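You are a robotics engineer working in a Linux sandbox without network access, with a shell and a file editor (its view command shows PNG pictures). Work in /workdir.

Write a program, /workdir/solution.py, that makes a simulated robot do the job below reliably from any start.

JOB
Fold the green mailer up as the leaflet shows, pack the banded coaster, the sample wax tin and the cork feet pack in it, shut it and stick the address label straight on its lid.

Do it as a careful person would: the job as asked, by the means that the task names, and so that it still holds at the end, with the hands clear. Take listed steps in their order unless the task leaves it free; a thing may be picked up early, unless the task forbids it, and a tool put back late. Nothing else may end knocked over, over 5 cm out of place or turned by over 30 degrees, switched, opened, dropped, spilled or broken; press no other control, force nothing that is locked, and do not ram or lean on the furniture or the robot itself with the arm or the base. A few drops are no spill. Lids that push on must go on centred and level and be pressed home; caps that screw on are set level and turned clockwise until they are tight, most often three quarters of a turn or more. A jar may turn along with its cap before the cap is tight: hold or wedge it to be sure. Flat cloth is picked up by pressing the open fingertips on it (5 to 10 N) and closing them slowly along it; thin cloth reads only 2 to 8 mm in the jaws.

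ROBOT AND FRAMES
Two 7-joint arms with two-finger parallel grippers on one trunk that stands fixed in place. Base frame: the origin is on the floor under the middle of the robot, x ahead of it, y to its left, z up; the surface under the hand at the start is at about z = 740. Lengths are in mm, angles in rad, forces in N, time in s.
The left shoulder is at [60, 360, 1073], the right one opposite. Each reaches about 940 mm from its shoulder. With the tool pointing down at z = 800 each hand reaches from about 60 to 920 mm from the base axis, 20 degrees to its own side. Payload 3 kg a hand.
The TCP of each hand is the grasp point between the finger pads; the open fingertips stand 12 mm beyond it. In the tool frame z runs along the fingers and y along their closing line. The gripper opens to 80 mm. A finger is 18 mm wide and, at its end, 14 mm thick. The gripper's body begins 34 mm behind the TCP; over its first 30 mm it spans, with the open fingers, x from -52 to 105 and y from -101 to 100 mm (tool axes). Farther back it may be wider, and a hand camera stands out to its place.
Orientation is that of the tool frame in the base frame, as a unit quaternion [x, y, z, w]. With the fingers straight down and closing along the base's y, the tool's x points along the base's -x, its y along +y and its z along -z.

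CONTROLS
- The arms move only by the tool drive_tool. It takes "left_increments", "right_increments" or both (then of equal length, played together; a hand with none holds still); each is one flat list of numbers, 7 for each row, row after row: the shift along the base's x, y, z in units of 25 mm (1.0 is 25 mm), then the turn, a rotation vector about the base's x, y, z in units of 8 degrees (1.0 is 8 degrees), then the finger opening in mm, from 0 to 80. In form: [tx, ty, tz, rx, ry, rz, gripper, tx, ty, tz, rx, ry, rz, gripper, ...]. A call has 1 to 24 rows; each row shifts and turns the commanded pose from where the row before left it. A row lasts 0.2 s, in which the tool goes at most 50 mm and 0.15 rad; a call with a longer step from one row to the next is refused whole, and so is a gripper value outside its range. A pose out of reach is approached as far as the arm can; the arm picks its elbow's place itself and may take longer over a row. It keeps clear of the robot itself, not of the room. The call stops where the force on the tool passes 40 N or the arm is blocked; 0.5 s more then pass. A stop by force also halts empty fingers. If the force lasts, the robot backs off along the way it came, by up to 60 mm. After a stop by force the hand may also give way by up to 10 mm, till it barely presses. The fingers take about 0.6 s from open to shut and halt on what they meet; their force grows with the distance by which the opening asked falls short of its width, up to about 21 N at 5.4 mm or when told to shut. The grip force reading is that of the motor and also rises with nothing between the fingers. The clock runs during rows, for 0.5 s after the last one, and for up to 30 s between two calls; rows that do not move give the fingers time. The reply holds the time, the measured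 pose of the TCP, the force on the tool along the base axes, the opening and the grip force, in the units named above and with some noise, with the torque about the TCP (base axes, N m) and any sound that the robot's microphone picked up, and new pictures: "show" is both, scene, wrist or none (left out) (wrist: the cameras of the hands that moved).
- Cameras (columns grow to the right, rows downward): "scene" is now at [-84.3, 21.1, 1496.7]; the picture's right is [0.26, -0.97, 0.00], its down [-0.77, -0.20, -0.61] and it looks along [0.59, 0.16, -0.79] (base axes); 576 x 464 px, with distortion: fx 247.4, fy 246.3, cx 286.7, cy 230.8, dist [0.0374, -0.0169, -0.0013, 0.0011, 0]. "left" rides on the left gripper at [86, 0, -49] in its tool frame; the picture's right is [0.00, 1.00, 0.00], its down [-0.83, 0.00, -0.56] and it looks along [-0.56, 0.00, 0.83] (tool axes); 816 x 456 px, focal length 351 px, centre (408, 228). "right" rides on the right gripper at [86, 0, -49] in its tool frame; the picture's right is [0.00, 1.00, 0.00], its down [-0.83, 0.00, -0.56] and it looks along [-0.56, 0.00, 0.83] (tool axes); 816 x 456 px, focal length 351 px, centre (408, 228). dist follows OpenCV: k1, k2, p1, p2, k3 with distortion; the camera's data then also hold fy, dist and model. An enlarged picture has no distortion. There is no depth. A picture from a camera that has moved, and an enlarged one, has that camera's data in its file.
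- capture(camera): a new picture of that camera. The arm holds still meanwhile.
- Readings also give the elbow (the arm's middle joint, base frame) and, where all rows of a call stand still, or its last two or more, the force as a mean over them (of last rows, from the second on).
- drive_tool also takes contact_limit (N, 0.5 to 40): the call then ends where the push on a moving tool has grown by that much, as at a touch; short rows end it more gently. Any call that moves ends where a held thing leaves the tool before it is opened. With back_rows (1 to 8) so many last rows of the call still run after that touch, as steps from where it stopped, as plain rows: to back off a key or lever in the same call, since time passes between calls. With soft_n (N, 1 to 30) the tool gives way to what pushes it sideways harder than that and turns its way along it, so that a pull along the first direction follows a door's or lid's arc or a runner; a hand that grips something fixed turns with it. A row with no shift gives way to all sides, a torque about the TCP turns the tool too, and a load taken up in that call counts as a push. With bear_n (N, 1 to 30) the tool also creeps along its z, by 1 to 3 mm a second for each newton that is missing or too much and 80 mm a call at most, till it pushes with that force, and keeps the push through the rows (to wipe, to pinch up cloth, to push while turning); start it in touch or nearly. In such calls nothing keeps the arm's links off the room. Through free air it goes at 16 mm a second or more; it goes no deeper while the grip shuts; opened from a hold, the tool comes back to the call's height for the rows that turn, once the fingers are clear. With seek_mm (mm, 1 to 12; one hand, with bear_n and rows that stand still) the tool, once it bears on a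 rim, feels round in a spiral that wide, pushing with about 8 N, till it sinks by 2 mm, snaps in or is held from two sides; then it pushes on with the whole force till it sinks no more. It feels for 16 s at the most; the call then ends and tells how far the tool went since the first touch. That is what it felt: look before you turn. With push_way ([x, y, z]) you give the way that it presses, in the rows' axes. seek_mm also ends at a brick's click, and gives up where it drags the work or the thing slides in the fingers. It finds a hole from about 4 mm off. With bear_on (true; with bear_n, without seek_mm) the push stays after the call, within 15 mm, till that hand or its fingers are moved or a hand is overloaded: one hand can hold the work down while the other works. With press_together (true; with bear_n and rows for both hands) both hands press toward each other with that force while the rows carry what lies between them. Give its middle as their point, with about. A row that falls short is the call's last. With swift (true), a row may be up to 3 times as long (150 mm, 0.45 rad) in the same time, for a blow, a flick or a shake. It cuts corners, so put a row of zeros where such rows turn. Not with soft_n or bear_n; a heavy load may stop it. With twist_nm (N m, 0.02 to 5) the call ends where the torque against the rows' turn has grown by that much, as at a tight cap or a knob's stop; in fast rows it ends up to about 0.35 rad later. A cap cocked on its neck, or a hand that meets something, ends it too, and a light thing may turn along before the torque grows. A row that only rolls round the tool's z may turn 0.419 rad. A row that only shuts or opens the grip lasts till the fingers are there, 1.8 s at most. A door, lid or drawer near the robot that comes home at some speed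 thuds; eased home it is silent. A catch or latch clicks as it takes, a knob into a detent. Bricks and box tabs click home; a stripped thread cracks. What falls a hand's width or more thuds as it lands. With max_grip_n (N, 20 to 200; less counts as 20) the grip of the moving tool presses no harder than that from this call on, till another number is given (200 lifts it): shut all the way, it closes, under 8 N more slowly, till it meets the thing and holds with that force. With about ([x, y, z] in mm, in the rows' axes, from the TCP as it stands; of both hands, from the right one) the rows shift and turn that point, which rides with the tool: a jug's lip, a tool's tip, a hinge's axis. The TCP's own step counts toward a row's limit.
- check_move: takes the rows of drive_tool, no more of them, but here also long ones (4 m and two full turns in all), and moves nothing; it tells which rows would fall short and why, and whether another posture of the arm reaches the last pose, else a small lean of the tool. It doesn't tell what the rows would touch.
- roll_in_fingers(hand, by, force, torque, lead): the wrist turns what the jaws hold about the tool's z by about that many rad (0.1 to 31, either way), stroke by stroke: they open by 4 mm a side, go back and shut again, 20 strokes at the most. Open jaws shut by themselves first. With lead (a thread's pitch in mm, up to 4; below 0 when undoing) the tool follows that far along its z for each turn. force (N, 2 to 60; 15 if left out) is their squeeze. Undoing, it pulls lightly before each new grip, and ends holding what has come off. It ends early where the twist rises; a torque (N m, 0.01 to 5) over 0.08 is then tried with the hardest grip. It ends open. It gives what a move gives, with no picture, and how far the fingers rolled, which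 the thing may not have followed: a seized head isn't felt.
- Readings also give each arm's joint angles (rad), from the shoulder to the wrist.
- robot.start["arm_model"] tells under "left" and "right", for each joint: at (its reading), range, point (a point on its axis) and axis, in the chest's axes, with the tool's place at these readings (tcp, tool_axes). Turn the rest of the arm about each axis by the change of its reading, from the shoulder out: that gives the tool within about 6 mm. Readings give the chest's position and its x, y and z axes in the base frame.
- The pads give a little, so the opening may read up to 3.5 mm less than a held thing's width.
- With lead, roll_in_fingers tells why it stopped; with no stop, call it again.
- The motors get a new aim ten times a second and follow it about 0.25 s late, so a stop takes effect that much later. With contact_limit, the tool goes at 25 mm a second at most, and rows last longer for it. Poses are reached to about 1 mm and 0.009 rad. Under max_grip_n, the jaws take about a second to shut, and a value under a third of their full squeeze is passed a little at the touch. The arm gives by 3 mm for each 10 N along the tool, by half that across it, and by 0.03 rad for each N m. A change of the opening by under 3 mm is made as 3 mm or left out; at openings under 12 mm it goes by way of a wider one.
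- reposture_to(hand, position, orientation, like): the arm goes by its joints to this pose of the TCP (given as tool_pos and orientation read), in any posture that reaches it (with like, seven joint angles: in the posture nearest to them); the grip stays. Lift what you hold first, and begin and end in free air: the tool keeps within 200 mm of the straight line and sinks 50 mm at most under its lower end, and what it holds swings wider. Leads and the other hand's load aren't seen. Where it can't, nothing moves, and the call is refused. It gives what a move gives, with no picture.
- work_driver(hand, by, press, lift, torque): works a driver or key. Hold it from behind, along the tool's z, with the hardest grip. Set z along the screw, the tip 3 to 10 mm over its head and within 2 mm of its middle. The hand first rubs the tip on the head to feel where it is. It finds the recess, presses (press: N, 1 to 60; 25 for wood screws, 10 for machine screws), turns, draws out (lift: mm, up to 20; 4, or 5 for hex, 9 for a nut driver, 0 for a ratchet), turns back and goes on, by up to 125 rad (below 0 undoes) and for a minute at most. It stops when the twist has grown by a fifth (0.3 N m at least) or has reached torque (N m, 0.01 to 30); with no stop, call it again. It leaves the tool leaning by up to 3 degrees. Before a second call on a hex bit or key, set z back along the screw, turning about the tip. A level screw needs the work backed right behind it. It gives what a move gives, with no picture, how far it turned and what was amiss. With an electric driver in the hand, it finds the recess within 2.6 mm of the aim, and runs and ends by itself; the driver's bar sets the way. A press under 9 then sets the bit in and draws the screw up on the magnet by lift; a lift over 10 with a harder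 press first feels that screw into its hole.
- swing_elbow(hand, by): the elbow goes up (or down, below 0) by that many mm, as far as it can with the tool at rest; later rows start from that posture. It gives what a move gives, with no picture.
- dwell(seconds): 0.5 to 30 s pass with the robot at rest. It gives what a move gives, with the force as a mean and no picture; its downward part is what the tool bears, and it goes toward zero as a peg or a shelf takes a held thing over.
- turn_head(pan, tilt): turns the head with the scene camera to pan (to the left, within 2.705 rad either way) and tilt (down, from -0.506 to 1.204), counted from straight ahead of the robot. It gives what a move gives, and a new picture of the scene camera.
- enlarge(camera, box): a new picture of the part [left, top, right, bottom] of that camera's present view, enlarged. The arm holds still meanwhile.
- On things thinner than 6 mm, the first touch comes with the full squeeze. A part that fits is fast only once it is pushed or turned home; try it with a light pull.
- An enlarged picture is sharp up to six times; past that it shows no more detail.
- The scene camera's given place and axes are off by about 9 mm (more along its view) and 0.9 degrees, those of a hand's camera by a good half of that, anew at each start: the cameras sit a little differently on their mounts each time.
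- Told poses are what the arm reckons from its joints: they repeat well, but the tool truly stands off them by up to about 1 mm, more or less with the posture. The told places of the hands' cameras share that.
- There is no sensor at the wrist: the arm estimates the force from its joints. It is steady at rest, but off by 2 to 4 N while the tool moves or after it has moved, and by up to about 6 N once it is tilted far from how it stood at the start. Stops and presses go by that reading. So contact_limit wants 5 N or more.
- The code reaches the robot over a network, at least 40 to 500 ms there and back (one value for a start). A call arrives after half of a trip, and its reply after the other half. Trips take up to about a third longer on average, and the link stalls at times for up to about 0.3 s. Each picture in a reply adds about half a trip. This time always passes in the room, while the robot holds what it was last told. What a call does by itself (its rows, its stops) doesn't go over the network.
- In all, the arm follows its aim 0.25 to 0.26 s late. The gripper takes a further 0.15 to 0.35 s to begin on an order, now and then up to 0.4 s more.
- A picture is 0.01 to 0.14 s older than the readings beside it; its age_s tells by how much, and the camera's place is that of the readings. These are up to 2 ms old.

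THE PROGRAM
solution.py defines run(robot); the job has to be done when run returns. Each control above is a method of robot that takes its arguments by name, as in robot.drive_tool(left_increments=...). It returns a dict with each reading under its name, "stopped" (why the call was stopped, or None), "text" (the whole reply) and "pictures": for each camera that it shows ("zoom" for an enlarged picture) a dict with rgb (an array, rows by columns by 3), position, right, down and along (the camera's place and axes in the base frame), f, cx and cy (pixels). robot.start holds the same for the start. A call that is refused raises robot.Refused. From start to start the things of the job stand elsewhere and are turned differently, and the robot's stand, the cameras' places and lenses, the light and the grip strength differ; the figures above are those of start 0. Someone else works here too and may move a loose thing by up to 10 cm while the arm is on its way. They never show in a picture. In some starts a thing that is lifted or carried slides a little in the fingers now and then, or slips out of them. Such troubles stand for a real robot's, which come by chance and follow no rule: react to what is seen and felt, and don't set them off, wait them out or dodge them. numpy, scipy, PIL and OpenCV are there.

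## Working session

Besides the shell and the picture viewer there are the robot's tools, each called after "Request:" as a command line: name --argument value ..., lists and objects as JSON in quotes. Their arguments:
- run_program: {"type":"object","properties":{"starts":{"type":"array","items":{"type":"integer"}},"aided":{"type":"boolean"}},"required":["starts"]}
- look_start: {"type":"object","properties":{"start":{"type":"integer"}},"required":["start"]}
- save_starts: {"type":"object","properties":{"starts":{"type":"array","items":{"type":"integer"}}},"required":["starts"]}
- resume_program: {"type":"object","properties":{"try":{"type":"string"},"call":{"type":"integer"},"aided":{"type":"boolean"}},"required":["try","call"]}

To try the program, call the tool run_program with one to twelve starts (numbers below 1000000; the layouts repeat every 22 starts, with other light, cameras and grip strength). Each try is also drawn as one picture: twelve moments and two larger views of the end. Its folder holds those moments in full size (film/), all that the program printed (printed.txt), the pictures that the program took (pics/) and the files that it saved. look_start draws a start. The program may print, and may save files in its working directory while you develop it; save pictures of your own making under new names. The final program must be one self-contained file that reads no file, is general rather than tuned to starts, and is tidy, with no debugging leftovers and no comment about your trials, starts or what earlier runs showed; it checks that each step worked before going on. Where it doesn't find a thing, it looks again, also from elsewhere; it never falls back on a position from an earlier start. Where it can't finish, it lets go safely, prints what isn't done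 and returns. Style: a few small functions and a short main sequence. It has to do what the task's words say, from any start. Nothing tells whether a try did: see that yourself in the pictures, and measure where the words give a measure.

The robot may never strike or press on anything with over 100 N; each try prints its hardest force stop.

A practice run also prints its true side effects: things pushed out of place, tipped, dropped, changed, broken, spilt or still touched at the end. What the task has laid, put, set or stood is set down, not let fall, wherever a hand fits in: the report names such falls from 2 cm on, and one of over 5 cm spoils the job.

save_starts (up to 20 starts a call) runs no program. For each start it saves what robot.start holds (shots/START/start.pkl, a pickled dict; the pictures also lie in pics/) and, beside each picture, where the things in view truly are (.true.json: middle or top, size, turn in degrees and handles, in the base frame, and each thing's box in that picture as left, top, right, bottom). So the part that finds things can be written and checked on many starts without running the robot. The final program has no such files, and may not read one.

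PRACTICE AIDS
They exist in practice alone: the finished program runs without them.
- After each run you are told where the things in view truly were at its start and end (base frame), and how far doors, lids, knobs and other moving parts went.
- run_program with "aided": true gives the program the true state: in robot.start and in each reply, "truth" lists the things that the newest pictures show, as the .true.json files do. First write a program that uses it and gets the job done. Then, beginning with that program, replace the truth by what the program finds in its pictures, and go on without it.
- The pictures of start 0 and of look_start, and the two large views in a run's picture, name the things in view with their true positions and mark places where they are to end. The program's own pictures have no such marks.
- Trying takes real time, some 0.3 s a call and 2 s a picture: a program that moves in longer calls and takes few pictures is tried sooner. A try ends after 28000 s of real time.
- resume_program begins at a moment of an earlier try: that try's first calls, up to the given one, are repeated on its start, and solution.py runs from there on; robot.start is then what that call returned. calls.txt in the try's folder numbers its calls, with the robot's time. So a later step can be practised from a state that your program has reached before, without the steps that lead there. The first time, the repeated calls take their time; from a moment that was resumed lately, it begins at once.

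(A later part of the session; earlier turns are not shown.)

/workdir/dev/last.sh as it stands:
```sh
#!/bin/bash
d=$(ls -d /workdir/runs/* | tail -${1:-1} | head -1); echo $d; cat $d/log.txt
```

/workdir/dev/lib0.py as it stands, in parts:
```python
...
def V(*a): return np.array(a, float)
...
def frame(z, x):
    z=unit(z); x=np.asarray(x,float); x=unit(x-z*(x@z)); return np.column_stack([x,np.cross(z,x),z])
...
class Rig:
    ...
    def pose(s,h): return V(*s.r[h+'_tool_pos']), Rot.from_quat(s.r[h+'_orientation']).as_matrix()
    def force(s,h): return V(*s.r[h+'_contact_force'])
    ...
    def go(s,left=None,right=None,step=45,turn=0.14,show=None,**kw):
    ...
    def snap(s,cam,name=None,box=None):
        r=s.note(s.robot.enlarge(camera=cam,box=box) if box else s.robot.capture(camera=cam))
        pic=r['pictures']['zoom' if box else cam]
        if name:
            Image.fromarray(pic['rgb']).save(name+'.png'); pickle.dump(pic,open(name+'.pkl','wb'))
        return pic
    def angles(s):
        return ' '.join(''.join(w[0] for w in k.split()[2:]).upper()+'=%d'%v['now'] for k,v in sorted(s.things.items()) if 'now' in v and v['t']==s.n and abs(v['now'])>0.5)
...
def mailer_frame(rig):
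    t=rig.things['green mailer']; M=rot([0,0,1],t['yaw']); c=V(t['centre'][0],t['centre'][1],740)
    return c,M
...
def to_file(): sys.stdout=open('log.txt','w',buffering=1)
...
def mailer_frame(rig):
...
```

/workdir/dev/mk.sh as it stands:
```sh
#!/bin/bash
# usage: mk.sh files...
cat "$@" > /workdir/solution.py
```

```bash
cd /workdir; cat runs/019_start1/log.txt; for i in 014 015 016 017 018; do echo == $i; head -24 runs/${i}_start1/log.txt | cut -c1-170; done
```

```text
down right t 16.3 p [254.3  48.7 753.8] err [ 0.2 -0.5  0.8] F [-0.7 -1.   3.2] g 0.0
    push  [411.0, 85.0, 741.0] -99.0 0 F [ 0.1 -4.9  1.3] L [-0.  -4.3 20.4] err [ 0.2 -1.7  1.3]
    4 FW=3 [411.0, 85.0, 741.0] -99.0 0 F [ 0.3 -3.4  1.3] L [-0.4 -4.5 18.1] err [ 0.3 -1.9 -0. ]
    8 FW=6 [411.0, 85.0, 741.0] -99.0 0 F [ 1.2 -3.  -1.4] L [-0.3 -4.3 20.7] err [ 0.3 -1.4 -0.1]
    16  [411.0, 85.0, 741.0] -99.0 0 F [ 0.8 -1.6  1. ] L [-0.6 -2.1 20.6] err [0.2 0.3 0.2]
    24  [411.0, 85.0, 741.0] -99.0 0 F [ 0.2 -2.5  0.9] L [-0.5 -2.  20.1] err [0.1 0.4 0.8]
    32  [411.0, 85.0, 741.0] -99.0 0 F [ 1.7 -1.1 -1.1] L [-0.7 -2.4 21.1] err [0.5 0.4 1.1]
    40  [411.0, 85.0, 741.0] -99.0 0 F [-0.3 -1.   2. ] L [-0.5 -2.  20.2] err [0.8 0.6 0.7]
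    50  [411.0, 85.0, 741.0] -99.0 0 F [ 0.4 -1.1  0.5] L [-0.  -1.6 19.8] err [-0.2  0.5  1.5]
    60  [411.0, 85.0, 741.0] -99.0 0 F [ 2.3 -0.   2.5] L [-0.5 -2.3 20.8] err [ 0.5 -0.1  0.9]
    rel  [411.0, 85.0, 741.0] -99.0 0 F [ 0.8  1.3 -2. ] L [-0.4 -1.5 19.9] err [0.6 0.4 1.2]
== 014
hold left t 9.1 p [420.8 153.  758. ] err [-0.1 -0.6  5. ] F [-4.1  0.2 16.4] g 80.0
down right t 12.1 p [ 368.4 -172.2  752.1] err [-0.3 -0.5  0.3] F [-1.2 -0.1  3.8] g 0.0
STOP stopped in row 3 (right hand): the force on the tool passed its limit at 40 N (the readings are from after the stop); the commanded pose is now the measured one
    touch  [410.0, 85.0, 741.0] -99.0 0 F [-0.3 -0.   2.5] L [-1.1 -0.5  2.1] err [0. 0. 0.]
    (240.3, 6) ROW=0 [411.0, 88.0, 741.0] -99.0 0 F [ 1.7 -0.2  1.1] L [-0.6 -1.1  1.8] err [-1.1 -0.1  0.2]
    (239.5, 13) ROW=0 [411.0, 88.0, 741.0] -99.0 0 F [0.8 0.5 0.7] L [ 0.  -0.8  1.1] err [-1.   0.1  0.1]
    (237, 22) ROW=0 [411.0, 88.0, 741.0] -99.0 0 F [-0.1 -0.6  2.4] L [-0.2 -0.9  1.5] err [-1.2  0.5  0. ]
    (231, 34) ROW=0 [411.0, 88.0, 741.0] -99.0 0 F [-1.1 -0.1  0.7] L [-0.3 -1.5  2.3] err [-0.9  0.2  0.1]
    (218, 46) ROW=0 [411.0, 88.0, 741.0] -99.0 0 F [ 1.2 -0.4  2.2] L [-0.2 -1.2  2.1] err [-1.5  0.2 -0.1]
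    (195, 52) ROW=0 [411.0, 88.0, 741.0] -99.0 0 F [ 3.  -1.   2.1] L [ 0.  -0.7  1.1] err [-1.1  0.4 -0.5]
    (170, 52) ROW=0 [411.0, 88.0, 741.0] -99.0 0 F [ 0.6 -0.6  2. ] L [-0.2 -0.9  1.6] err [-0.6 -0.1 -0.4]
    (150, 50) ROW=0 [411.0, 88.0, 741.0] -99.0 0 F [ 0.5 -0.   1.5] L [-0.1 -0.9  2.1] err [-1.5  0.7  0.2]
    (125, 48) ROW=0 [411.0, 88.0, 741.0] -99.0 0 F [1.2 0.2 1.7] L [-0.1 -0.9  1.5] err [-0.7  0.7  0.6]
    105 ROW=0 [411.0, 88.0, 741.0] -99.0 0 F [ 1.1 -0.9  1.6] L [ 0.1 -0.9  1.9] err [ 0.1  0.7 -0.1]
    rel ROW=0 [411.0, 88.0, 741.0] -99.0 0 F [-1.4 -0.3  4.1] L [-0.2 -0.7  1.6] err [-0.4  0.3  0.3]
    10 s ROW=0 [411.0, 88.0, 741.0] -99.0 0 F [-1.2 -0.4  4.1] L [ 0.  -0.9  1.7] err [-0.5  0.2  0.1]
    85 ROW=0 [411.0, 88.0, 741.0] -99.0 0 F [ 2.1 -0.4  2.2] L [ 0.  -0.7  1.8] err [-0.7  0.4 -0.4]
    rel ROW=0 [411.0, 88.0, 741.0] -99.0 0 F [-0.7 -0.2  3.5] L [-0.5 -0.8  1.8] err [-0.5  0.3  0.8]
    10 s ROW=0 [411.0, 88.0, 741.0] -99.0 0 F [-0.8 -0.5  3.4] L [-0.2 -0.9  1.8] err [-0.5  0.2  0.6]
    70 ROW=0 [411.0, 88.0, 741.0] -99.0 0 F [0.2 0.  1. ] L [-0.3 -0.9  1.2] err [-0.  -0.  -0.2]
    rel ROW=0 [411.0, 88.0, 741.0] -99.0 0 F [-2.1 -0.5  1. ] L [-0.5 -1.   1.9] err [ 1.2 -0.4  0. ]
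    10 s ROW=0 [411.0, 88.0, 741.0] -99.0 0 F [-2.  -0.5  0.8] L [-0.2 -0.9  1.7] err [ 1.1 -0.6 -0.2]
== 015
    ('down', -0.2) F [-0.7 -1.3  2.5] L [ 0.5  0.2 -0.1] err [-0.2 -0.1  0.5] Lerr [-0.  -0.   0.2]
STOP stopped in row 11 (right hand): the force on the tool passed its limit at 40 N (the readings are from after the stop); the commanded pose is now the measured one
    ('slide', -0.2, 1.5) F [ 0.7 -1.6  3.4] L [ 0.4 -0.   0.4] err [0. 0. 0.] Lerr [-0.  -0.   0.1]
    ('down', -0.2) F [ 0.4 -0.4  3. ] L [ 0.4 -0.   0.5] err [-0.3  0.5  1.2] Lerr [0.1 0.  0.2]
STOP stopped in row 2 (right hand): the force on the tool passed its limit at 40 N (the readings are from after the stop); the commanded pose is now the measured one
    ('slide', -0.2, 5) F [-0.8 -0.6  2. ] L [ 0.3  0.1 -0.2] err [0. 0. 0.] Lerr [-0.  -0.   0.1]
    ('down', -1.2) F [ 0.6 -1.6  5.8] L [ 0.1  0.1 -0.2] err [-0.5  0.8  1.4] Lerr [0.1 0.  0.2]
STOP stopped in row 6 (right hand): the force on the tool passed its limit at 40 N (the readings are from after the stop); the commanded pose is now the measured one
    ('slide', -1.2, 1.5) F [0.6 1.8 3.4] L [-0.1  0.5 -0.5] err [0. 0. 0.] Lerr [-0.  -0.   0.1]
STOP stopped in row 4 (right hand): the force on the tool passed its limit at 40 N (the readings are from after the stop); the commanded pose is now the measured one
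    ('down', -1.2) F [0.2 0.  1.3] L [-0.6  0.3 -0.6] err [0. 0. 0.] Lerr [-0.   0.1  0.1]
STOP stopped in row 3 (right hand): the force on the tool passed its limit at 40 N (the readings are from after the stop); the commanded pose is now the measured one
    ('slide', -1.2, 5) F [-0.2 -1.1  2.6] L [-1.4  0.4 -1. ] err [0. 0. 0.] Lerr [-0.   0.1  0.1]
[410.1  85.  740. ]
    down F [-0.6 -0.3  2.9] L [ 0.7 -2.6 15.7] err [ 0.  -0.4 -0.3] Lerr [ 0.3 -0.4  4.8]
    ('push', 0.5, 1.5) F [6.6 0.1 3. ] L [ 0.5 -3.2 16.7] err [1.3 0.1 0.1] Lerr [ 0.3 -0.4  4.8]
[410.6  85.  740. ]
    down F [ 0.5 -0.9  1.6] L [ 0.6 -4.8 16. ] err [-0.2  0.6  0.6] Lerr [-0.  -0.2  4.7]
    ('push', 1.5, 1.5) F [5.8 1.1 0.9] L [ 0.3 -4.7 15.8] err [1.2 0.3 0.3] Lerr [-0.1 -0.2  4.7]
[410.7  85.1 740. ]
    down F [-0.8  0.7  2.7] L [ 0.7 -5.  16.2] err [ 0.1  0.5 -0.1] Lerr [-0.7 -0.1  4.9]
    ('push', 0.5, 3) F [ 8.6 -0.7  3. ] L [ 0.  -4.  15.7] err [ 1.8  0.3 -0.5] Lerr [-1.1  0.   4.9]
[410.9  86.  740. ]
    down F [ 0.3 -0.1  3. ] L [ 1.3 -3.7 16.5] err [ 0.6 -0.6 -0.2] Lerr [0.9 0.1 4.7]
== 016
hold left t 9.6 p [421.3 153.2 757.8] err [ 0.4 -0.4  4.8] F [-2.3 -1.2 16.2] g 80.0
down right t 12.4 p [ 368.8 -172.3  752.8] err [ 0.1 -0.6  0.1] F [-0.1  2.4  4.5] g 0.0
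STOP stopped in row 4 (right hand): the force on the tool passed its limit at 40 N (the readings are from after the stop); the commanded pose is now the measured one
    touch  [411.0, 89.0, 741.0] -99.0 0 F [ 3.2 -2.   6.9] L [ 0.  -0.2  3.6] err [0. 0. 0.]
    (240.3, 6)  [411.0, 89.0, 741.0] -99.0 0 F [-1.5  1.   2.3] L [ 0.3  0.  -0.4] err [-1.   0.6 -0.4]
    (239.5, 13)  [411.0, 89.0, 741.0] -99.0 0 F [-0.5 -1.8 -0.2] L [-0.1 -0.  -0.3] err [-0.2  0.5 -1. ]
    (237, 22)  [411.0, 89.0, 741.0] -99.0 0 F [ 0.4 -0.2  1.1] L [ 0.3 -0.1 -0.3] err [-0.3  0.5 -0.8]
    (231, 34)  [411.0, 89.0, 741.0] -99.0 0 F [0.9 1.6 1.1] L [ 0.7  0.1 -0.5] err [-0.5  0.6 -0.4]
    (218, 46)  [411.0, 89.0, 741.0] -99.0 0 F [0.8 1.5 0.6] L [ 0.7  0.1 -1.1] err [-0.9 -0.1 -0.7]
    (195, 52)  [412.0, 89.0, 741.0] -99.0 0 F [ 1.2 -0.   1.5] L [ 0.7  0.1 -0.3] err [-0.1 -0.  -0.8]
    (170, 52)  [412.0, 89.0, 741.0] -99.0 0 F [0.8 0.5 4. ] L [ 0.7  0.2 -0.6] err [ 0.1  0.6 -0.6]
    (150, 50)  [412.0, 89.0, 741.0] -99.0 0 F [ 1.8 -0.7  1.6] L [ 1.1 -0.1 -0.5] err [-0.3  0.8 -1. ]
    (125, 48)  [412.0, 89.0, 741.0] -99.0 0 F [ 2.3 -0.4  3.6] L [ 0.6 -0.2 -0.2] err [ 0.1  0.3 -0.9]
    105  [412.0, 89.0, 741.0] -99.0 0 F [3.7 0.3 2.2] L [ 0.7 -0.1 -0.3] err [ 0.4  0.4 -1.2]
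    rel  [412.0, 89.0, 741.0] -99.0 0 F [-2.6 -0.   1.9] L [ 0.4 -0.5  0.2] err [-0.1  0.8 -0.2]
    10 s  [412.0, 89.0, 741.0] -99.0 0 F [-2.5  0.1  2.2] L [ 0.4 -0.1 -0.1] err [-0.3  0.5 -0.5]
    85  [412.0, 89.0, 741.0] -99.0 0 F [1.3 0.7 3.1] L [ 1.1 -0.2  0. ] err [-0.6  0.4 -0.5]
    rel  [412.0, 89.0, 741.0] -99.0 0 F [-1.5 -0.2  1. ] L [ 0.2  0.  -0.6] err [-0.1  0.7 -0.6]
    10 s  [412.0, 89.0, 741.0] -99.0 0 F [-1.1  0.2  0.9] L [ 0.5 -0.  -0.4] err [-0.2  0.8 -0.5]
    70  [412.0, 89.0, 741.0] -99.0 0 F [ 1.2 -0.2  1.9] L [ 1.2 -0.   0. ] err [ 1.5 -0.1 -1.1]
    rel  [412.0, 89.0, 741.0] -99.0 0 F [-0.6  0.2  0.4] L [-0.  -0.6 -0.2] err [ 1.2 -0.3 -0.7]
    10 s  [412.0, 89.0, 741.0] -99.0 0 F [-0.4  1.   0.6] L [ 0.4 -0.3 -0.4] err [ 1.4 -0.1 -0.9]
== 017
    down F [0.2 0.2 1.8] M [0.12, -0.01, 0.1] p [ 330.5 -210.4  752.3] err [ 0.5 -0.4  0.6] 0.0 [0. 0. 0.]
STOP stopped in row 4 (right hand): the force on the tool passed its limit at 40 N (the readings are from after the stop); the commanded pose is now the measured one
    ('slide', (1, 0)) F [-1.3  0.6  2.7] M [0.0, -0.16, -0.04] p [ 336.2 -210.3  752.4] err [0. 0. 0.] 10.0 [0.  0.1 0. ]
    down F [ 0.6 -0.5  4.8] M [0.06, 0.02, 0.1] p [ 330.3 -210.3  752.4] err [ 0.3 -0.3  0.7] 0.0 [0.  0.1 0. ]
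    ('slide', (-1, 0)) F [2.  1.5 2.9] M [0.11, 0.05, 0.02] p [ 315.2 -209.6  752.4] err [0.2 0.4 0.7] 0.0 [0.  0.1 0.1]
    down F [0.3 0.  3.8] M [0.21, 0.0, 0.17] p [ 330.2 -210.2  752.5] err [ 0.2 -0.2  0.8] 0.0 [0.  0.1 0.1]
STOP stopped in row 4 (right hand): the force on the tool passed its limit at 40 N (the readings are from after the stop); the commanded pose is now the measured one
    ('slide', (0, 1)) F [-0.8 -1.1  3.5] M [0.14, -0.14, 0.03] p [ 329.6 -205.2  752.4] err [0. 0. 0.] 0.0 [0. 0. 0.]
    down F [ 0.7 -0.1  5.5] M [0.31, -0.08, 0.08] p [ 329.7 -209.9  752.3] err [-0.3  0.1  0.6] 0.0 [ 0.  -0.1  0. ]
STOP stopped in row 3 (right hand): the force on the tool passed its limit at 40 N (the readings are from after the stop); the commanded pose is now the measured one
    ('slide', (0, -1)) F [-1.5 -0.1  4.5] M [0.1, -0.28, -0.1] p [ 329.8 -214.5  752.2] err [0. 0. 0.] 0.0 [0. 0. 0.]
    down F [-1.5  0.   2.4] M [0.11, -0.3, -0.11] p [ 330.6 -210.2  753.7] err [ 0.6 -0.2  1. ] 0.0 [ 0.  -0.1  0. ]
    ('bear', (1, 0)) F [-2.8 -0.7  2.2] M [0.19, -0.29, -0.1] p [ 345.4 -209.9  752.6] err [ 0.4  0.1 -0.1] 0.0 [ 0.  -0.1 -0.2]
    down F [0.1 0.9 1. ] M [0.03, 0.05, 0.07] p [ 330.3 -210.1  752.8] err [ 0.3 -0.1  0.1] 0.0 [ 0.  -0.1  0. ]
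    ('bear', (-1, 0)) F [0.9 0.8 1.7] M [0.07, -0.1, -0.11] p [ 315.6 -210.6  752.5] err [ 0.6 -0.6 -0.2] 0.0 [ 0.   0.3 -0.1]
    down F [0.9 0.4 3.8] M [0.11, -0.07, 0.08] p [ 330.1 -209.4  752.9] err [0.1 0.6 0.2] 0.0 [ 0.1 -0.1  0. ]
    ('bear', (0, 1)) F [-1.4 -2.4  0.6] M [0.38, -0.41, 0.22] p [ 330.4 -194.7  752.8] err [0.4 0.3 0.1] 0.0 [ 0.  -0.1  0. ]
    down F [-0.4  0.7  2.5] M [0.1, -0.08, 0.02] p [ 330.4 -210.1  752.6] err [ 0.4 -0.1 -0.1] 0.0 [ 0.1 -0.1  0. ]
    ('bear', (0, -1)) F [0.6 1.1 3.8] M [0.1, -0.07, -0.11] p [ 330.4 -225.6  753.2] err [ 0.4 -0.6  0.5] 0.0 [ 0.1 -0.1  0. ]
    0 F [-0.8 -0.9  2. ] M [0.28, -0.23, 0.01] p [ 329.7 -210.2  753.3] err [-0.3 -0.2 -0.2] 0.0 [0.  0.3 0. ]
    1 F [ 0.4 -0.3  2. ] M [0.27, -0.09, 0.06] p [ 329.5 -209.   753.2] err [-0.5  0.  -0.3] 0.0 [0.  0.3 0. ]
    2 F [ 0.3 -1.8  2. ] M [0.35, -0.05, 0.04] p [ 329.2 -207.8  753.3] err [-0.8  0.2 -0.2] 0.0 [0.  0.3 0. ]
    3 F [-1.2 -0.8  2.9] M [0.18, -0.13, -0.01] p [ 329.2 -207.   753.5] err [-0.8  0.   0. ] 0.0 [0.  0.3 0. ]
    4 F [ 0.3 -2.4  3.1] M [0.3, -0.02, 0.03] p [ 329.2 -206.1  753.4] err [-0.8 -0.1 -0.1] 0.0 [0.  0.3 0. ]
== 018
time: 9.9
left_tool_pos: [421.0, 153.1, 757.7]
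left_orientation: [-0.618, 0.727, -0.194, -0.228]
left_contact_force: [-4.4, 0.6, 15.4]
left_mean force: [-3.96, 0.62, 13.24]
left_still pressing with: 15
left_moment: [0.37, 0.05, 0.13]
left_grip_width: 80.0
left_grasp_force: 0.1
left_joint angles: [0.208, 0.419, 0.206, 2.508, 1.449, 0.513, 0.408]
left_elbow: [253.9, 302.1, 1328.9]
right_tool_pos: [368.3, -171.7, 812.1]
right_orientation: [0.08, 0.997, 0.001, 0.0]
right_contact_force: [1.1, 0.1, 0.7]
right_mean force: [1.07, 0.15, 0.7]
right_moment: [0.14, -0.02, -0.01]
right_grip_width: 0.0
right_grasp_force: 32.1
right_joint angles: [0.382, 0.106, 0.145, 2.833, -0.072, 0.202, 0.759]
right_elbow: [161.9, -306.1, 1379.1]
left joints allow a turn about the tool's z of: [4.014, -1.571]
chest position: [-0.4, -0.1, 1073.0]
chest axes: [[1.0, 0.0, 0.0003], [0.0, 1.0, 0.0001], [-0.0003, -0.0001, 1.0]]
head pan, tilt: [0.086, 0.967]
```

```bash
cd /workdir; cat > dev/e6.py <<'E'
def run(robot):
    to_file()
    g=Rig(robot)
    F={}
    def upd(): F['c'],F['M']=mailer_frame(g)
    upd()
    W=lambda *a: F['c']+F['M']@V(*a)
    def P(tip,z,x,grip=0,off=(0,0,12)):
        R=F['M']@frame(z,x); return (W(*tip)-R@V(*off),R,grip)
    def look(tag):
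        g.snap('scene'); t=g.things['green mailer']
        p,R=g.pose('right')
        print('   ',tag,g.angles(),t['centre'][:2],t['yaw'],'F',F['M'].T@g.force('right'),'L',F['M'].T@g.force('left'), 'tip',F['M'].T@(p+R@V(*off)-F['c']),g.r['right_grip_width'])
    zl=[0.57,0,-0.82]
    hold=lambda h:P((-25,0,h),zl,[1,0,0],80,(-9,0,12))
    g.go(right=[P((125,-143,250),[0,0,-1],[0,-1,0])]); g.go(right=[P((120,-110,60),[0,0,-1],[1,0,0],80)]); g.go(left=[hold(120)])
    g.go(left=[hold(10)])
    g.go(left=[hold(4)],step=3); g.go(left=[(None,)]*3,bear_n=18,push_way=[0,0,-1],bear_on=True)
    L=66.4
    def arc(a,press,dz=0): 
        a=np.radians(a); return P((70,-63.8-(L-press)*np.cos(a),(L-press)*np.sin(a)+dz),z,x,grip,off)
    for tilt,press in ((3,2),(3,3),(3,4)):
        print('variant',tilt,press)
        t=np.radians(tilt)
        z,x,grip,off=[0,np.sin(t),-np.cos(t)],[1,0,0],80,(0,40,12)
        dz=14*np.sin(t)
        g.go(right=[arc(0,-6,30)]); g.go(right=[arc(0,-6,6+dz)]); g.go(right=[arc(0,-6,1.5+dz)],step=2); look('over')
        g.go(right=[(None,)]*3,bear_n=6,push_way=[0,0,-1]); look('down')
        g.go(right=[arc(0,-2,1.5+dz)],step=1.5,bear_n=6,push_way=[0,0,-1]); look('slide')
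        g.go(right=[arc(0,press,1.5+dz)],step=1.5,bear_n=6,push_way=[0,0,-1]); look('push')
        for a in (4,8,16,24):
            g.go(right=[arc(a,press,1.5+dz)],step=5); look(a)
        if g.things['green mailer front wall']['now']>15: break
        g.go(right=[arc(24,-20)],step=5); look('rel'); upd()
        g.cmd['right']=g.pose('right')
    else: return
    for a in (32,40,50,60):
        g.go(right=[arc(a,press,1+dz)],step=5); look(a)
    g.go(right=[arc(60,-30)],step=5); look('rel')
E
dev/mk.sh dev/lib0.py dev/e6.py
```

```text
(no output)
```

Request:
run_program --starts '[1]' --aided true

```text
start 1: the program ran to its end; ended at 51 s after 66 calls; force stops 1, the hardest at 40 N; side effects: pk box is still touched; picture: runs/021_start1/film.png
truly, at the start (base frame, mm): green mailer middle [410.0, 85.0, 741.0], turned -99.0 degrees; banded coaster middle [322.0, 318.0, 791.0], turned -90.0 degrees; green mailer inside top [414.0, 84.0, 743.0], turned -99.0 degrees; sample wax tin middle [341.0, 425.0, 748.0], turned -175.0 degrees; cork feet pack middle [503.0, 432.0, 748.0], turned 126.0 degrees; address label middle [426.0, -325.0, 815.0], turned -77.0 degrees; green mailer left inner wall middle [443.0, 292.0, 741.0], turned to 0.0 degrees (shut 90.0, open 0.0); green mailer left wall top middle [437.0, 257.0, 741.0], turned to 0.0 degrees (shut 90.0, open 0.0); coaster stand middle [322.0, 318.0, 748.0], turned -80.0 degrees; green mailer tuck flap middle [693.0, 40.0, 741.0], turned to -0.0 degrees (shut 90.0, open 0.0); green mailer right lid wing middle [584.0, -61.0, 741.0], turned to 0.0 degrees (shut 90.0, open 0.0); green mailer left outer wall middle [432.0, 220.0, 741.0], turned to 0.0 degrees (shut 90.0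, open 0.0); green mailer lid middle [601.0, 55.0, 741.0], turned to -0.0 degrees (shut 90.0, open 0.0); green mailer left front ear middle [335.0, 227.0, 741.0], turned to -0.0 degrees (shut 90.0, open 0.0); green mailer left back ear middle [525.0, 197.0, 741.0], turned to 0.0 degrees (shut 90.0, open 0.0); mailer leaflet middle [650.0, -335.0, 873.0], turned -94.0 degrees
truly, at the end (base frame, mm): green mailer middle [415.0, 85.0, 741.0], turned -97.0 degrees; banded coaster middle [322.0, 318.0, 791.0], turned -90.0 degrees; green mailer inside top [419.0, 85.0, 743.0], turned -97.0 degrees; sample wax tin middle [341.0, 425.0, 748.0], turned -175.0 degrees; cork feet pack middle [503.0, 432.0, 748.0], turned 126.0 degrees; address label middle [426.0, -325.0, 815.0], turned -77.0 degrees; green mailer right front ear middle [303.0, -30.0, 742.0], turned to 0.0 degrees (shut 90.0, open 0.0); green mailer front wall middle [318.0, 97.0, 742.0], turned to 0.1 degrees (shut 90.0, open 0.0); green mailer back wall middle [512.0, 73.0, 741.0], turned to -0.0 degrees (shut 90.0, open 0.0); green mailer left outer wall middle [432.0, 221.0, 742.0], turned to 0.0 degrees (shut 90.0, open 0.0); green mailer right outer wall middle [398.0, -51.0, 741.0], turned to -0.0 degrees (shut 90.0, open 0.0); green mailer left front ear middle [336.0, 225.0, 742.0], turned to 0.0 degrees (shut 90.0, open 0.0); green mailer left back ear middle [527.0, 201.0, 742.0], turned to 0.0 degrees (shut 90.0, open 0.0); green mailer left wall top middle [437.0, 258.0, 742.0], turned to -0.0 degrees (shut 90.0, open 0.0); green mailer right back ear middle [494.0, -55.0, 742.0], turned to 0.0 degrees (shut 90.0, open 0.0); green mailer left inner wall middle [441.0, 293.0, 742.0], turned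 to -0.0 degrees (shut 90.0, open 0.0)
truly, parts that move: green mailer left inner wall turns from 90 (shut) to 0 (open) degrees: 0 at the start, 0 to 0 on the way, -0 at the end; green mailer left wall top turns from 90 (shut) to 0 (open) degrees: 0 at the start, 0 to 0 on the way, -0 at the end; green mailer tuck flap turns from 90 (shut) to 0 (open) degrees: -0 at the start, -0 to -0 on the way, -0 at the end; green mailer right lid wing turns from 90 (shut) to 0 (open) degrees: 0 at the start, 0 to 0 on the way, 0 at the end; green mailer left outer wall turns from 90 (shut) to 0 (open) degrees: 0 at the start, 0 to 0.1 on the way, 0 at the end; green mailer lid turns from 90 (shut) to 0 (open) degrees: -0 at the start, -0 to -0 on the way, 0 at the end; green mailer left front ear turns from 90 (shut) to 0 (open) degrees: -0 at the start, -0 to -0 on the way, 0 at the end; green mailer left back ear turns from 90 (shut) to 0 (open) degrees: 0 at the start, 0 to 0 on the way, 0 at the end
```

```bash
cd /workdir; dev/last.sh
```

```text
/workdir/runs/021_start1
variant 3 2
    over  [410.0, 85.0] -99.0 F [-0.4 -0.7  4.2] L [-0.6 -2.1 18.5] tip [  70.  -136.2    3.1] 79.7
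    down  [410.0, 85.0] -99.0 F [-0.8 -1.   4.1] L [-0.9 -2.2 18.9] tip [  70.7 -136.4    2.1] 79.7
    slide  [410.0, 85.0] -99.0 F [-0.7 -3.3  5.6] L [-0.6 -1.9 18.8] tip [  70.5 -133.1    0.7] 79.9
    push  [410.0, 85.0] -99.0 F [ 0.2 -6.8  6.7] L [-0.8 -2.  18.6] tip [  70.5 -130.2    0.9] 80.0
    4 FW=2 [410.0, 85.0] -99.0 F [ 0.1 -2.3  0.1] L [-0.8 -2.  18.5] tip [  71.  -129.9    4. ] 80.0
    8 FW=6 [411.0, 85.0] -99.0 F [-1.1 -4.5 -1.5] L [-0.9 -1.5 18.2] tip [  71.4 -129.4    7.9] 80.0
    16  [411.0, 85.0] -99.0 F [-0.1 -1.4  0.5] L [-0.6 -2.3 18.3] tip [  70.5 -125.6   17.5] 79.7
    24  [411.0, 85.0] -99.0 F [-1.7 -0.2  2.3] L [-0.6 -2.3 18.1] tip [  70.2 -122.2   26.2] 79.7
    rel  [411.0, 85.0] -99.0 F [ 0.5  0.2 -0.1] L [-0.6 -2.2 18.2] tip [  70.4 -143.    32.9] 79.7
variant 3 3
    over  [411.0, 85.0] -99.0 F [-0.2 -0.4  2.9] L [-0.5 -2.4 18.4] tip [  70.1 -136.8    2.4] 79.7
    down  [411.0, 85.0] -99.0 F [-0.8 -0.3  6.2] L [-0.6 -2.2 18.3] tip [  69.4 -135.8    1. ] 79.7
    slide  [411.0, 85.0] -99.0 F [-1.  -3.2  6.9] L [-0.6 -2.3 18.4] tip [  69.9 -133.6    0.9] 80.0
    push  [411.0, 85.0] -99.0 F [-0.7 -8.8  6.1] L [-0.5 -1.7 17.9] tip [  70.2 -130.1    1. ] 80.0
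    4 FW=1 [412.0, 85.0] -98.0 F [ 3.  -7.5 -0.6] L [-1.  -1.  17.6] tip [  70.5 -129.3    3.2] 80.0
    8 FW=5 [412.0, 85.0] -98.0 F [ 0.7 -6.5 -1.5] L [-1.  -0.2 17.4] tip [  71.  -128.4    7.5] 80.0
    16  [413.0, 85.0] -98.0 F [ 1.2 -0.5 -1.5] L [-1.4  0.5 17.1] tip [  70.1 -125.1   16.7] 79.7
    24  [413.0, 85.0] -98.0 F [-0.4 -2.   0.5] L [-1.4  0.4 17.1] tip [  69.3 -121.5   25.6] 79.7
    rel  [413.0, 85.0] -98.0 F [ 0.9 -0.8  2.2] L [-1.5 -0.2 18.3] tip [  70.2 -142.7   32.8] 79.7
variant 3 4
    over  [413.0, 85.0] -98.0 F [ 1.  -1.5  1.8] L [-1.6  0.4 17. ] tip [  70.3 -137.1    1.3] 79.7
    down  [413.0, 85.0] -98.0 F [ 0.1 -0.8  5.1] L [-1.4  0.4 17. ] tip [  69.6 -136.4    1. ] 79.6
    slide  [413.0, 85.0] -98.0 F [-0.9 -4.9  5.8] L [-1.5  0.8 16.7] tip [  70.2 -133.9    0.8] 80.0
    push  [413.0, 85.0] -98.0 F [  0.7 -10.6   8.5] L [-1.8  0.7 17.3] tip [  69.9 -130.2    1. ] 80.0
    4 FW=2 [414.0, 85.0] -98.0 F [ 2.6 -6.9  2. ] L [-2.4  0.5 19. ] tip [  70.5 -129.2    4.3] 80.0
    8 FW=5 [414.0, 85.0] -98.0 F [-0.  -5.5 -0.2] L [-1.6  1.3 17.9] tip [  70.6 -128.8    7.7] 80.0
STOP stopped in row 2 (left hand): the force on the tool passed its limit at 40 N (the readings are from after the stop); the commanded pose is now the measured one
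    16  [415.0, 85.0] -97.0 F [-1.2  1.2  2. ] L [-0.3  0.3  1.3] tip [  70.6 -128.4    9.5] 79.7
    24  [415.0, 85.0] -97.0 F [-0.8 -1.8  2.3] L [-0.6  0.1  0.4] tip [  69.7 -120.6   27.5] 79.7
    rel  [415.0, 85.0] -97.0 F [1.  1.7 0.6] L [-0.6  0.1  0.4] tip [  70.4 -142.6   35.5] 79.7
```

```bash
cd /workdir; tail -n +25 runs/018_start1/log.txt | cut -c1-170; for i in 010 011 012 013; do echo == $i; cat runs/${i}_start1/log.txt runs/${i}_start1/printed.txt 2>/dev/null| grep -E "=[0-9]{2}" | cut -c1-120 | head -14; done
```

```text
hold left t 9.9 p [421.  153.1 757.7] err [ 0.1 -0.5 -1.3] F [-4.4  0.6 15.4] g 80.0
down right t 12.7 p [ 368.5 -172.3  752.2] err [-0.2 -0.6 -0.5] F [-0.7  0.5  4.2] g 0.0
edge right t 14.1 p [ 369.  -167.1  753.3] err [-0.6 -0.8  0.6] F [-2.1 -3.4  3.2] g 0.0
    touch  [410.0, 85.0, 741.0] -99.0 0 F [ 3.7 -1.5  3.2] L [-0.  -4.3 15.3] err [ 0.9 -0.5  0.6]
    (240.3, 6) RIW=0 ROW=1 RWT=0 [410.0, 85.0, 741.0] -99.0 0 F [2.5 1.  0.4] L [-0.2 -3.8 14.5] err [ 0.9 -0.5  1.1]
    (239.5, 13) RIW=1 ROW=3 RWT=2 [410.0, 85.0, 741.0] -99.0 0 F [ 1.8  1.2 -0.1] L [-0.5 -3.7 14.5] err [ 0.9 -0.6  1.1]
    (237, 22) RIW=4 ROW=4 RWT=5 [411.0, 85.0, 741.0] -99.0 0 F [ 3.8 -0.3  0.8] L [-0.2 -4.  15.2] err [ 1.9 -0.5  1.1]
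    (231, 34) RIW=11 ROW=2 RWT=11 [411.0, 85.0, 741.0] -99.0 0 F [6.9 1.4 4.1] L [-1.  -3.6 14.6] err [ 2.3 -0.9  1.1]
    (218, 46) RIW=28 RWT=16 [411.0, 86.0, 741.0] -99.0 0 F [11.8 -0.4  7.2] L [-1.5 -3.4 14.7] err [ 2.6 -1.   2.7]
    (195, 52) RIW=67 RWT=1 [411.0, 88.0, 741.0] -99.0 0 F [11.8 -3.3 21.4] L [-3.1 -1.9 15. ] err [ 1.2 -0.3  8. ]
    (170, 52) RIW=80 RWT=13 [411.0, 88.0, 741.0] -99.0 0 F [ 4.1 -0.6  4.3] L [-2.  -1.8 16.5] err [ 0.6 -0.6  1.2]
    (150, 50) RIW=102 ROW=3 [411.0, 88.0, 741.0] -99.0 0 F [ 2.3 -0.3  0. ] L [-2.8 -2.  16.2] err [-0.1 -0.5  1.6]
    (125, 48) RIW=123 ROW=8 [411.0, 88.0, 741.0] -99.0 0 F [2.6 0.8 3.2] L [-2.1 -1.3 13.4] err [0.6 0.2 1.6]
    105 RIW=125 ROW=0 [411.0, 88.0, 741.0] -99.0 0 F [ 1.2 -0.6  2.9] L [-2.5 -2.  16.3] err [ 0.8 -0.3  1.3]
STOP stopped in row 7 (right hand): the force on the tool passed its limit at 40 N (the readings are from after the stop); the commanded pose is now the measured one
    rel RIW=93 [412.0, 88.0, 741.0] -99.0 0 F [-1.3  0.9  7.3] L [ 0.3 -3.3  3.8] err [0. 0. 0.]
    10 s  [412.0, 88.0, 741.0] -99.0 0 F [-1.5 -0.2  3.6] L [ 0.  -2.7  3.3] err [ 0.4 -0.2  0.3]
    85 RIW=67 RWT=3 [412.0, 87.0, 741.0] -99.0 0 F [ 1.1 -0.7  1.9] L [ 0.7 -2.2  3.1] err [ 0.7 -1.7 -2.1]
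    rel RIW=42 [412.0, 87.0, 741.0] -99.0 0 F [-2.4  0.7  1.6] L [ 0.2 -1.9  3. ] err [ 1.1 -1.6 -1.4]
    10 s RIW=42 [412.0, 87.0, 741.0] -99.0 0 F [-2.3  0.9  1.8] L [ 0.1 -1.8  2.8] err [ 0.9 -1.6 -1.3]
    70 RIW=52 RWT=1 [433.0, 177.0, 741.0] -101.0 0 F [0.5 0.6 1. ] L [0.1 0.2 2.2] err [ 1.9 -2.2 -1.8]
    rel RIW=52 RWT=1 [433.0, 177.0, 741.0] -101.0 0 F [-1.3  0.4  3. ] L [-0.3 -0.4  2.3] err [ 1.8 -1.6 -1.4]
    10 s RIW=52 RWT=1 [433.0, 177.0, 741.0] -101.0 0 F [-1.1  0.1  2.8] L [ 0.  -0.2  2.1] err [ 1.7 -1.8 -1.6]
== 010
== 011
== 012
== 013
```

```bash
cd /workdir; cat > dev/lay.py <<'E'
import json,numpy as np,cv2,pickle
from PIL import Image
tiles=[]
for i in range(12):
    d=json.load(open(f'shots/{i}/pics/000_scene.true.json'))
    T={t['name']:t for t in d['things']}
    m=T['green mailer']; a=np.radians(m['yaw']); M=np.array([[np.cos(a),-np.sin(a)],[np.sin(a),np.cos(a)]]); c=np.array(m['centre'][:2])
    s=pickle.load(open(f'shots/{i}/start.pkl','rb')); p=s['pictures']['scene']
    U,Vv=np.meshgrid(np.arange(-600,600,2.5),np.arange(480,-420,-2.5))
    X=np.stack([c[0]+M[0,0]*U+M[0,1]*Vv,c[1]+M[1,0]*U+M[1,1]*Vv,np.full_like(U,740)],-1)-np.array(p['position'])
    z=X@np.array(p['along']); x=X@np.array(p['right'])/z; y=X@np.array(p['down'])/z
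    k=p.get('dist',[0]*5); r=x*x+y*y; f=1+k[0]*r+k[1]*r*r
    im=cv2.remap(p['rgb'],(x*f*p['f']+p['cx']).astype('f4'),(y*f*p['f']+p['cy']).astype('f4'),cv2.INTER_CUBIC)
    px=lambda q:(int((q[0]+600)/2.5),int((480-q[1])/2.5))
    for y0 in (360,-360): cv2.circle(im,px(M.T@(np.array([60,y0])-c)),5,(255,0,0),-1)
    out=[]
    for n in ('banded coaster','sample wax tin','cork feet pack','address label'):
        q=M.T@(np.array(T[n]['centre'][:2])-c); out.append(q.round()); cv2.circle(im,px(q),3,(0,0,255),-1)
    print(i,*out, T['coaster stand']['yaw']-m['yaw'])
    cv2.putText(im,str(i),(5,25),0,0.8,(255,255,0),2); tiles.append(im)
Image.fromarray(np.vstack([np.hstack(tiles[k:k+4]) for k in (0,4,8)])).save('pics/lay.png')
E
python3 dev/lay.py
```

```text
0 [-292.  -23.] [-248.  310.] [-297.   97.] [ 324. -226.] 10.0
1 [-216. -123.] [-325. -121.] [-357.   38.] [402.  80.] 19.0
2 [-296.   -7.] [-224.  141.] [-454.   18.] [356.   4.] -15.0
3 [-289.   65.] [-366.  132.] [-268.  273.] [ 361. -104.] -45.0
4 [-331.   58.] [-331.  220.] [-222.  165.] [399.  -6.] 17.0
5 [-390.  178.] [-227.  115.] [-243.  209.] [ 330. -157.] -22.0
6 [-306.  -80.] [-157. -164.] [-279.  238.] [386. 177.] 33.0
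7 [-278.  161.] [-157.  365.] [-440.  196.] [ 329. -149.] -27.0
8 [-297.   34.] [-216.  153.] [-167.  346.] [ 350. -174.] -27.0
9 [-357.   59.] [-133.  330.] [-293.  372.] [375.  48.] -17.0
10 [-328.   37.] [-318.  276.] [-245.  257.] [ 312. -132.] -12.0
11 [-333.  139.] [-237.  258.] [-143.  375.] [331. -69.] 9.0
```

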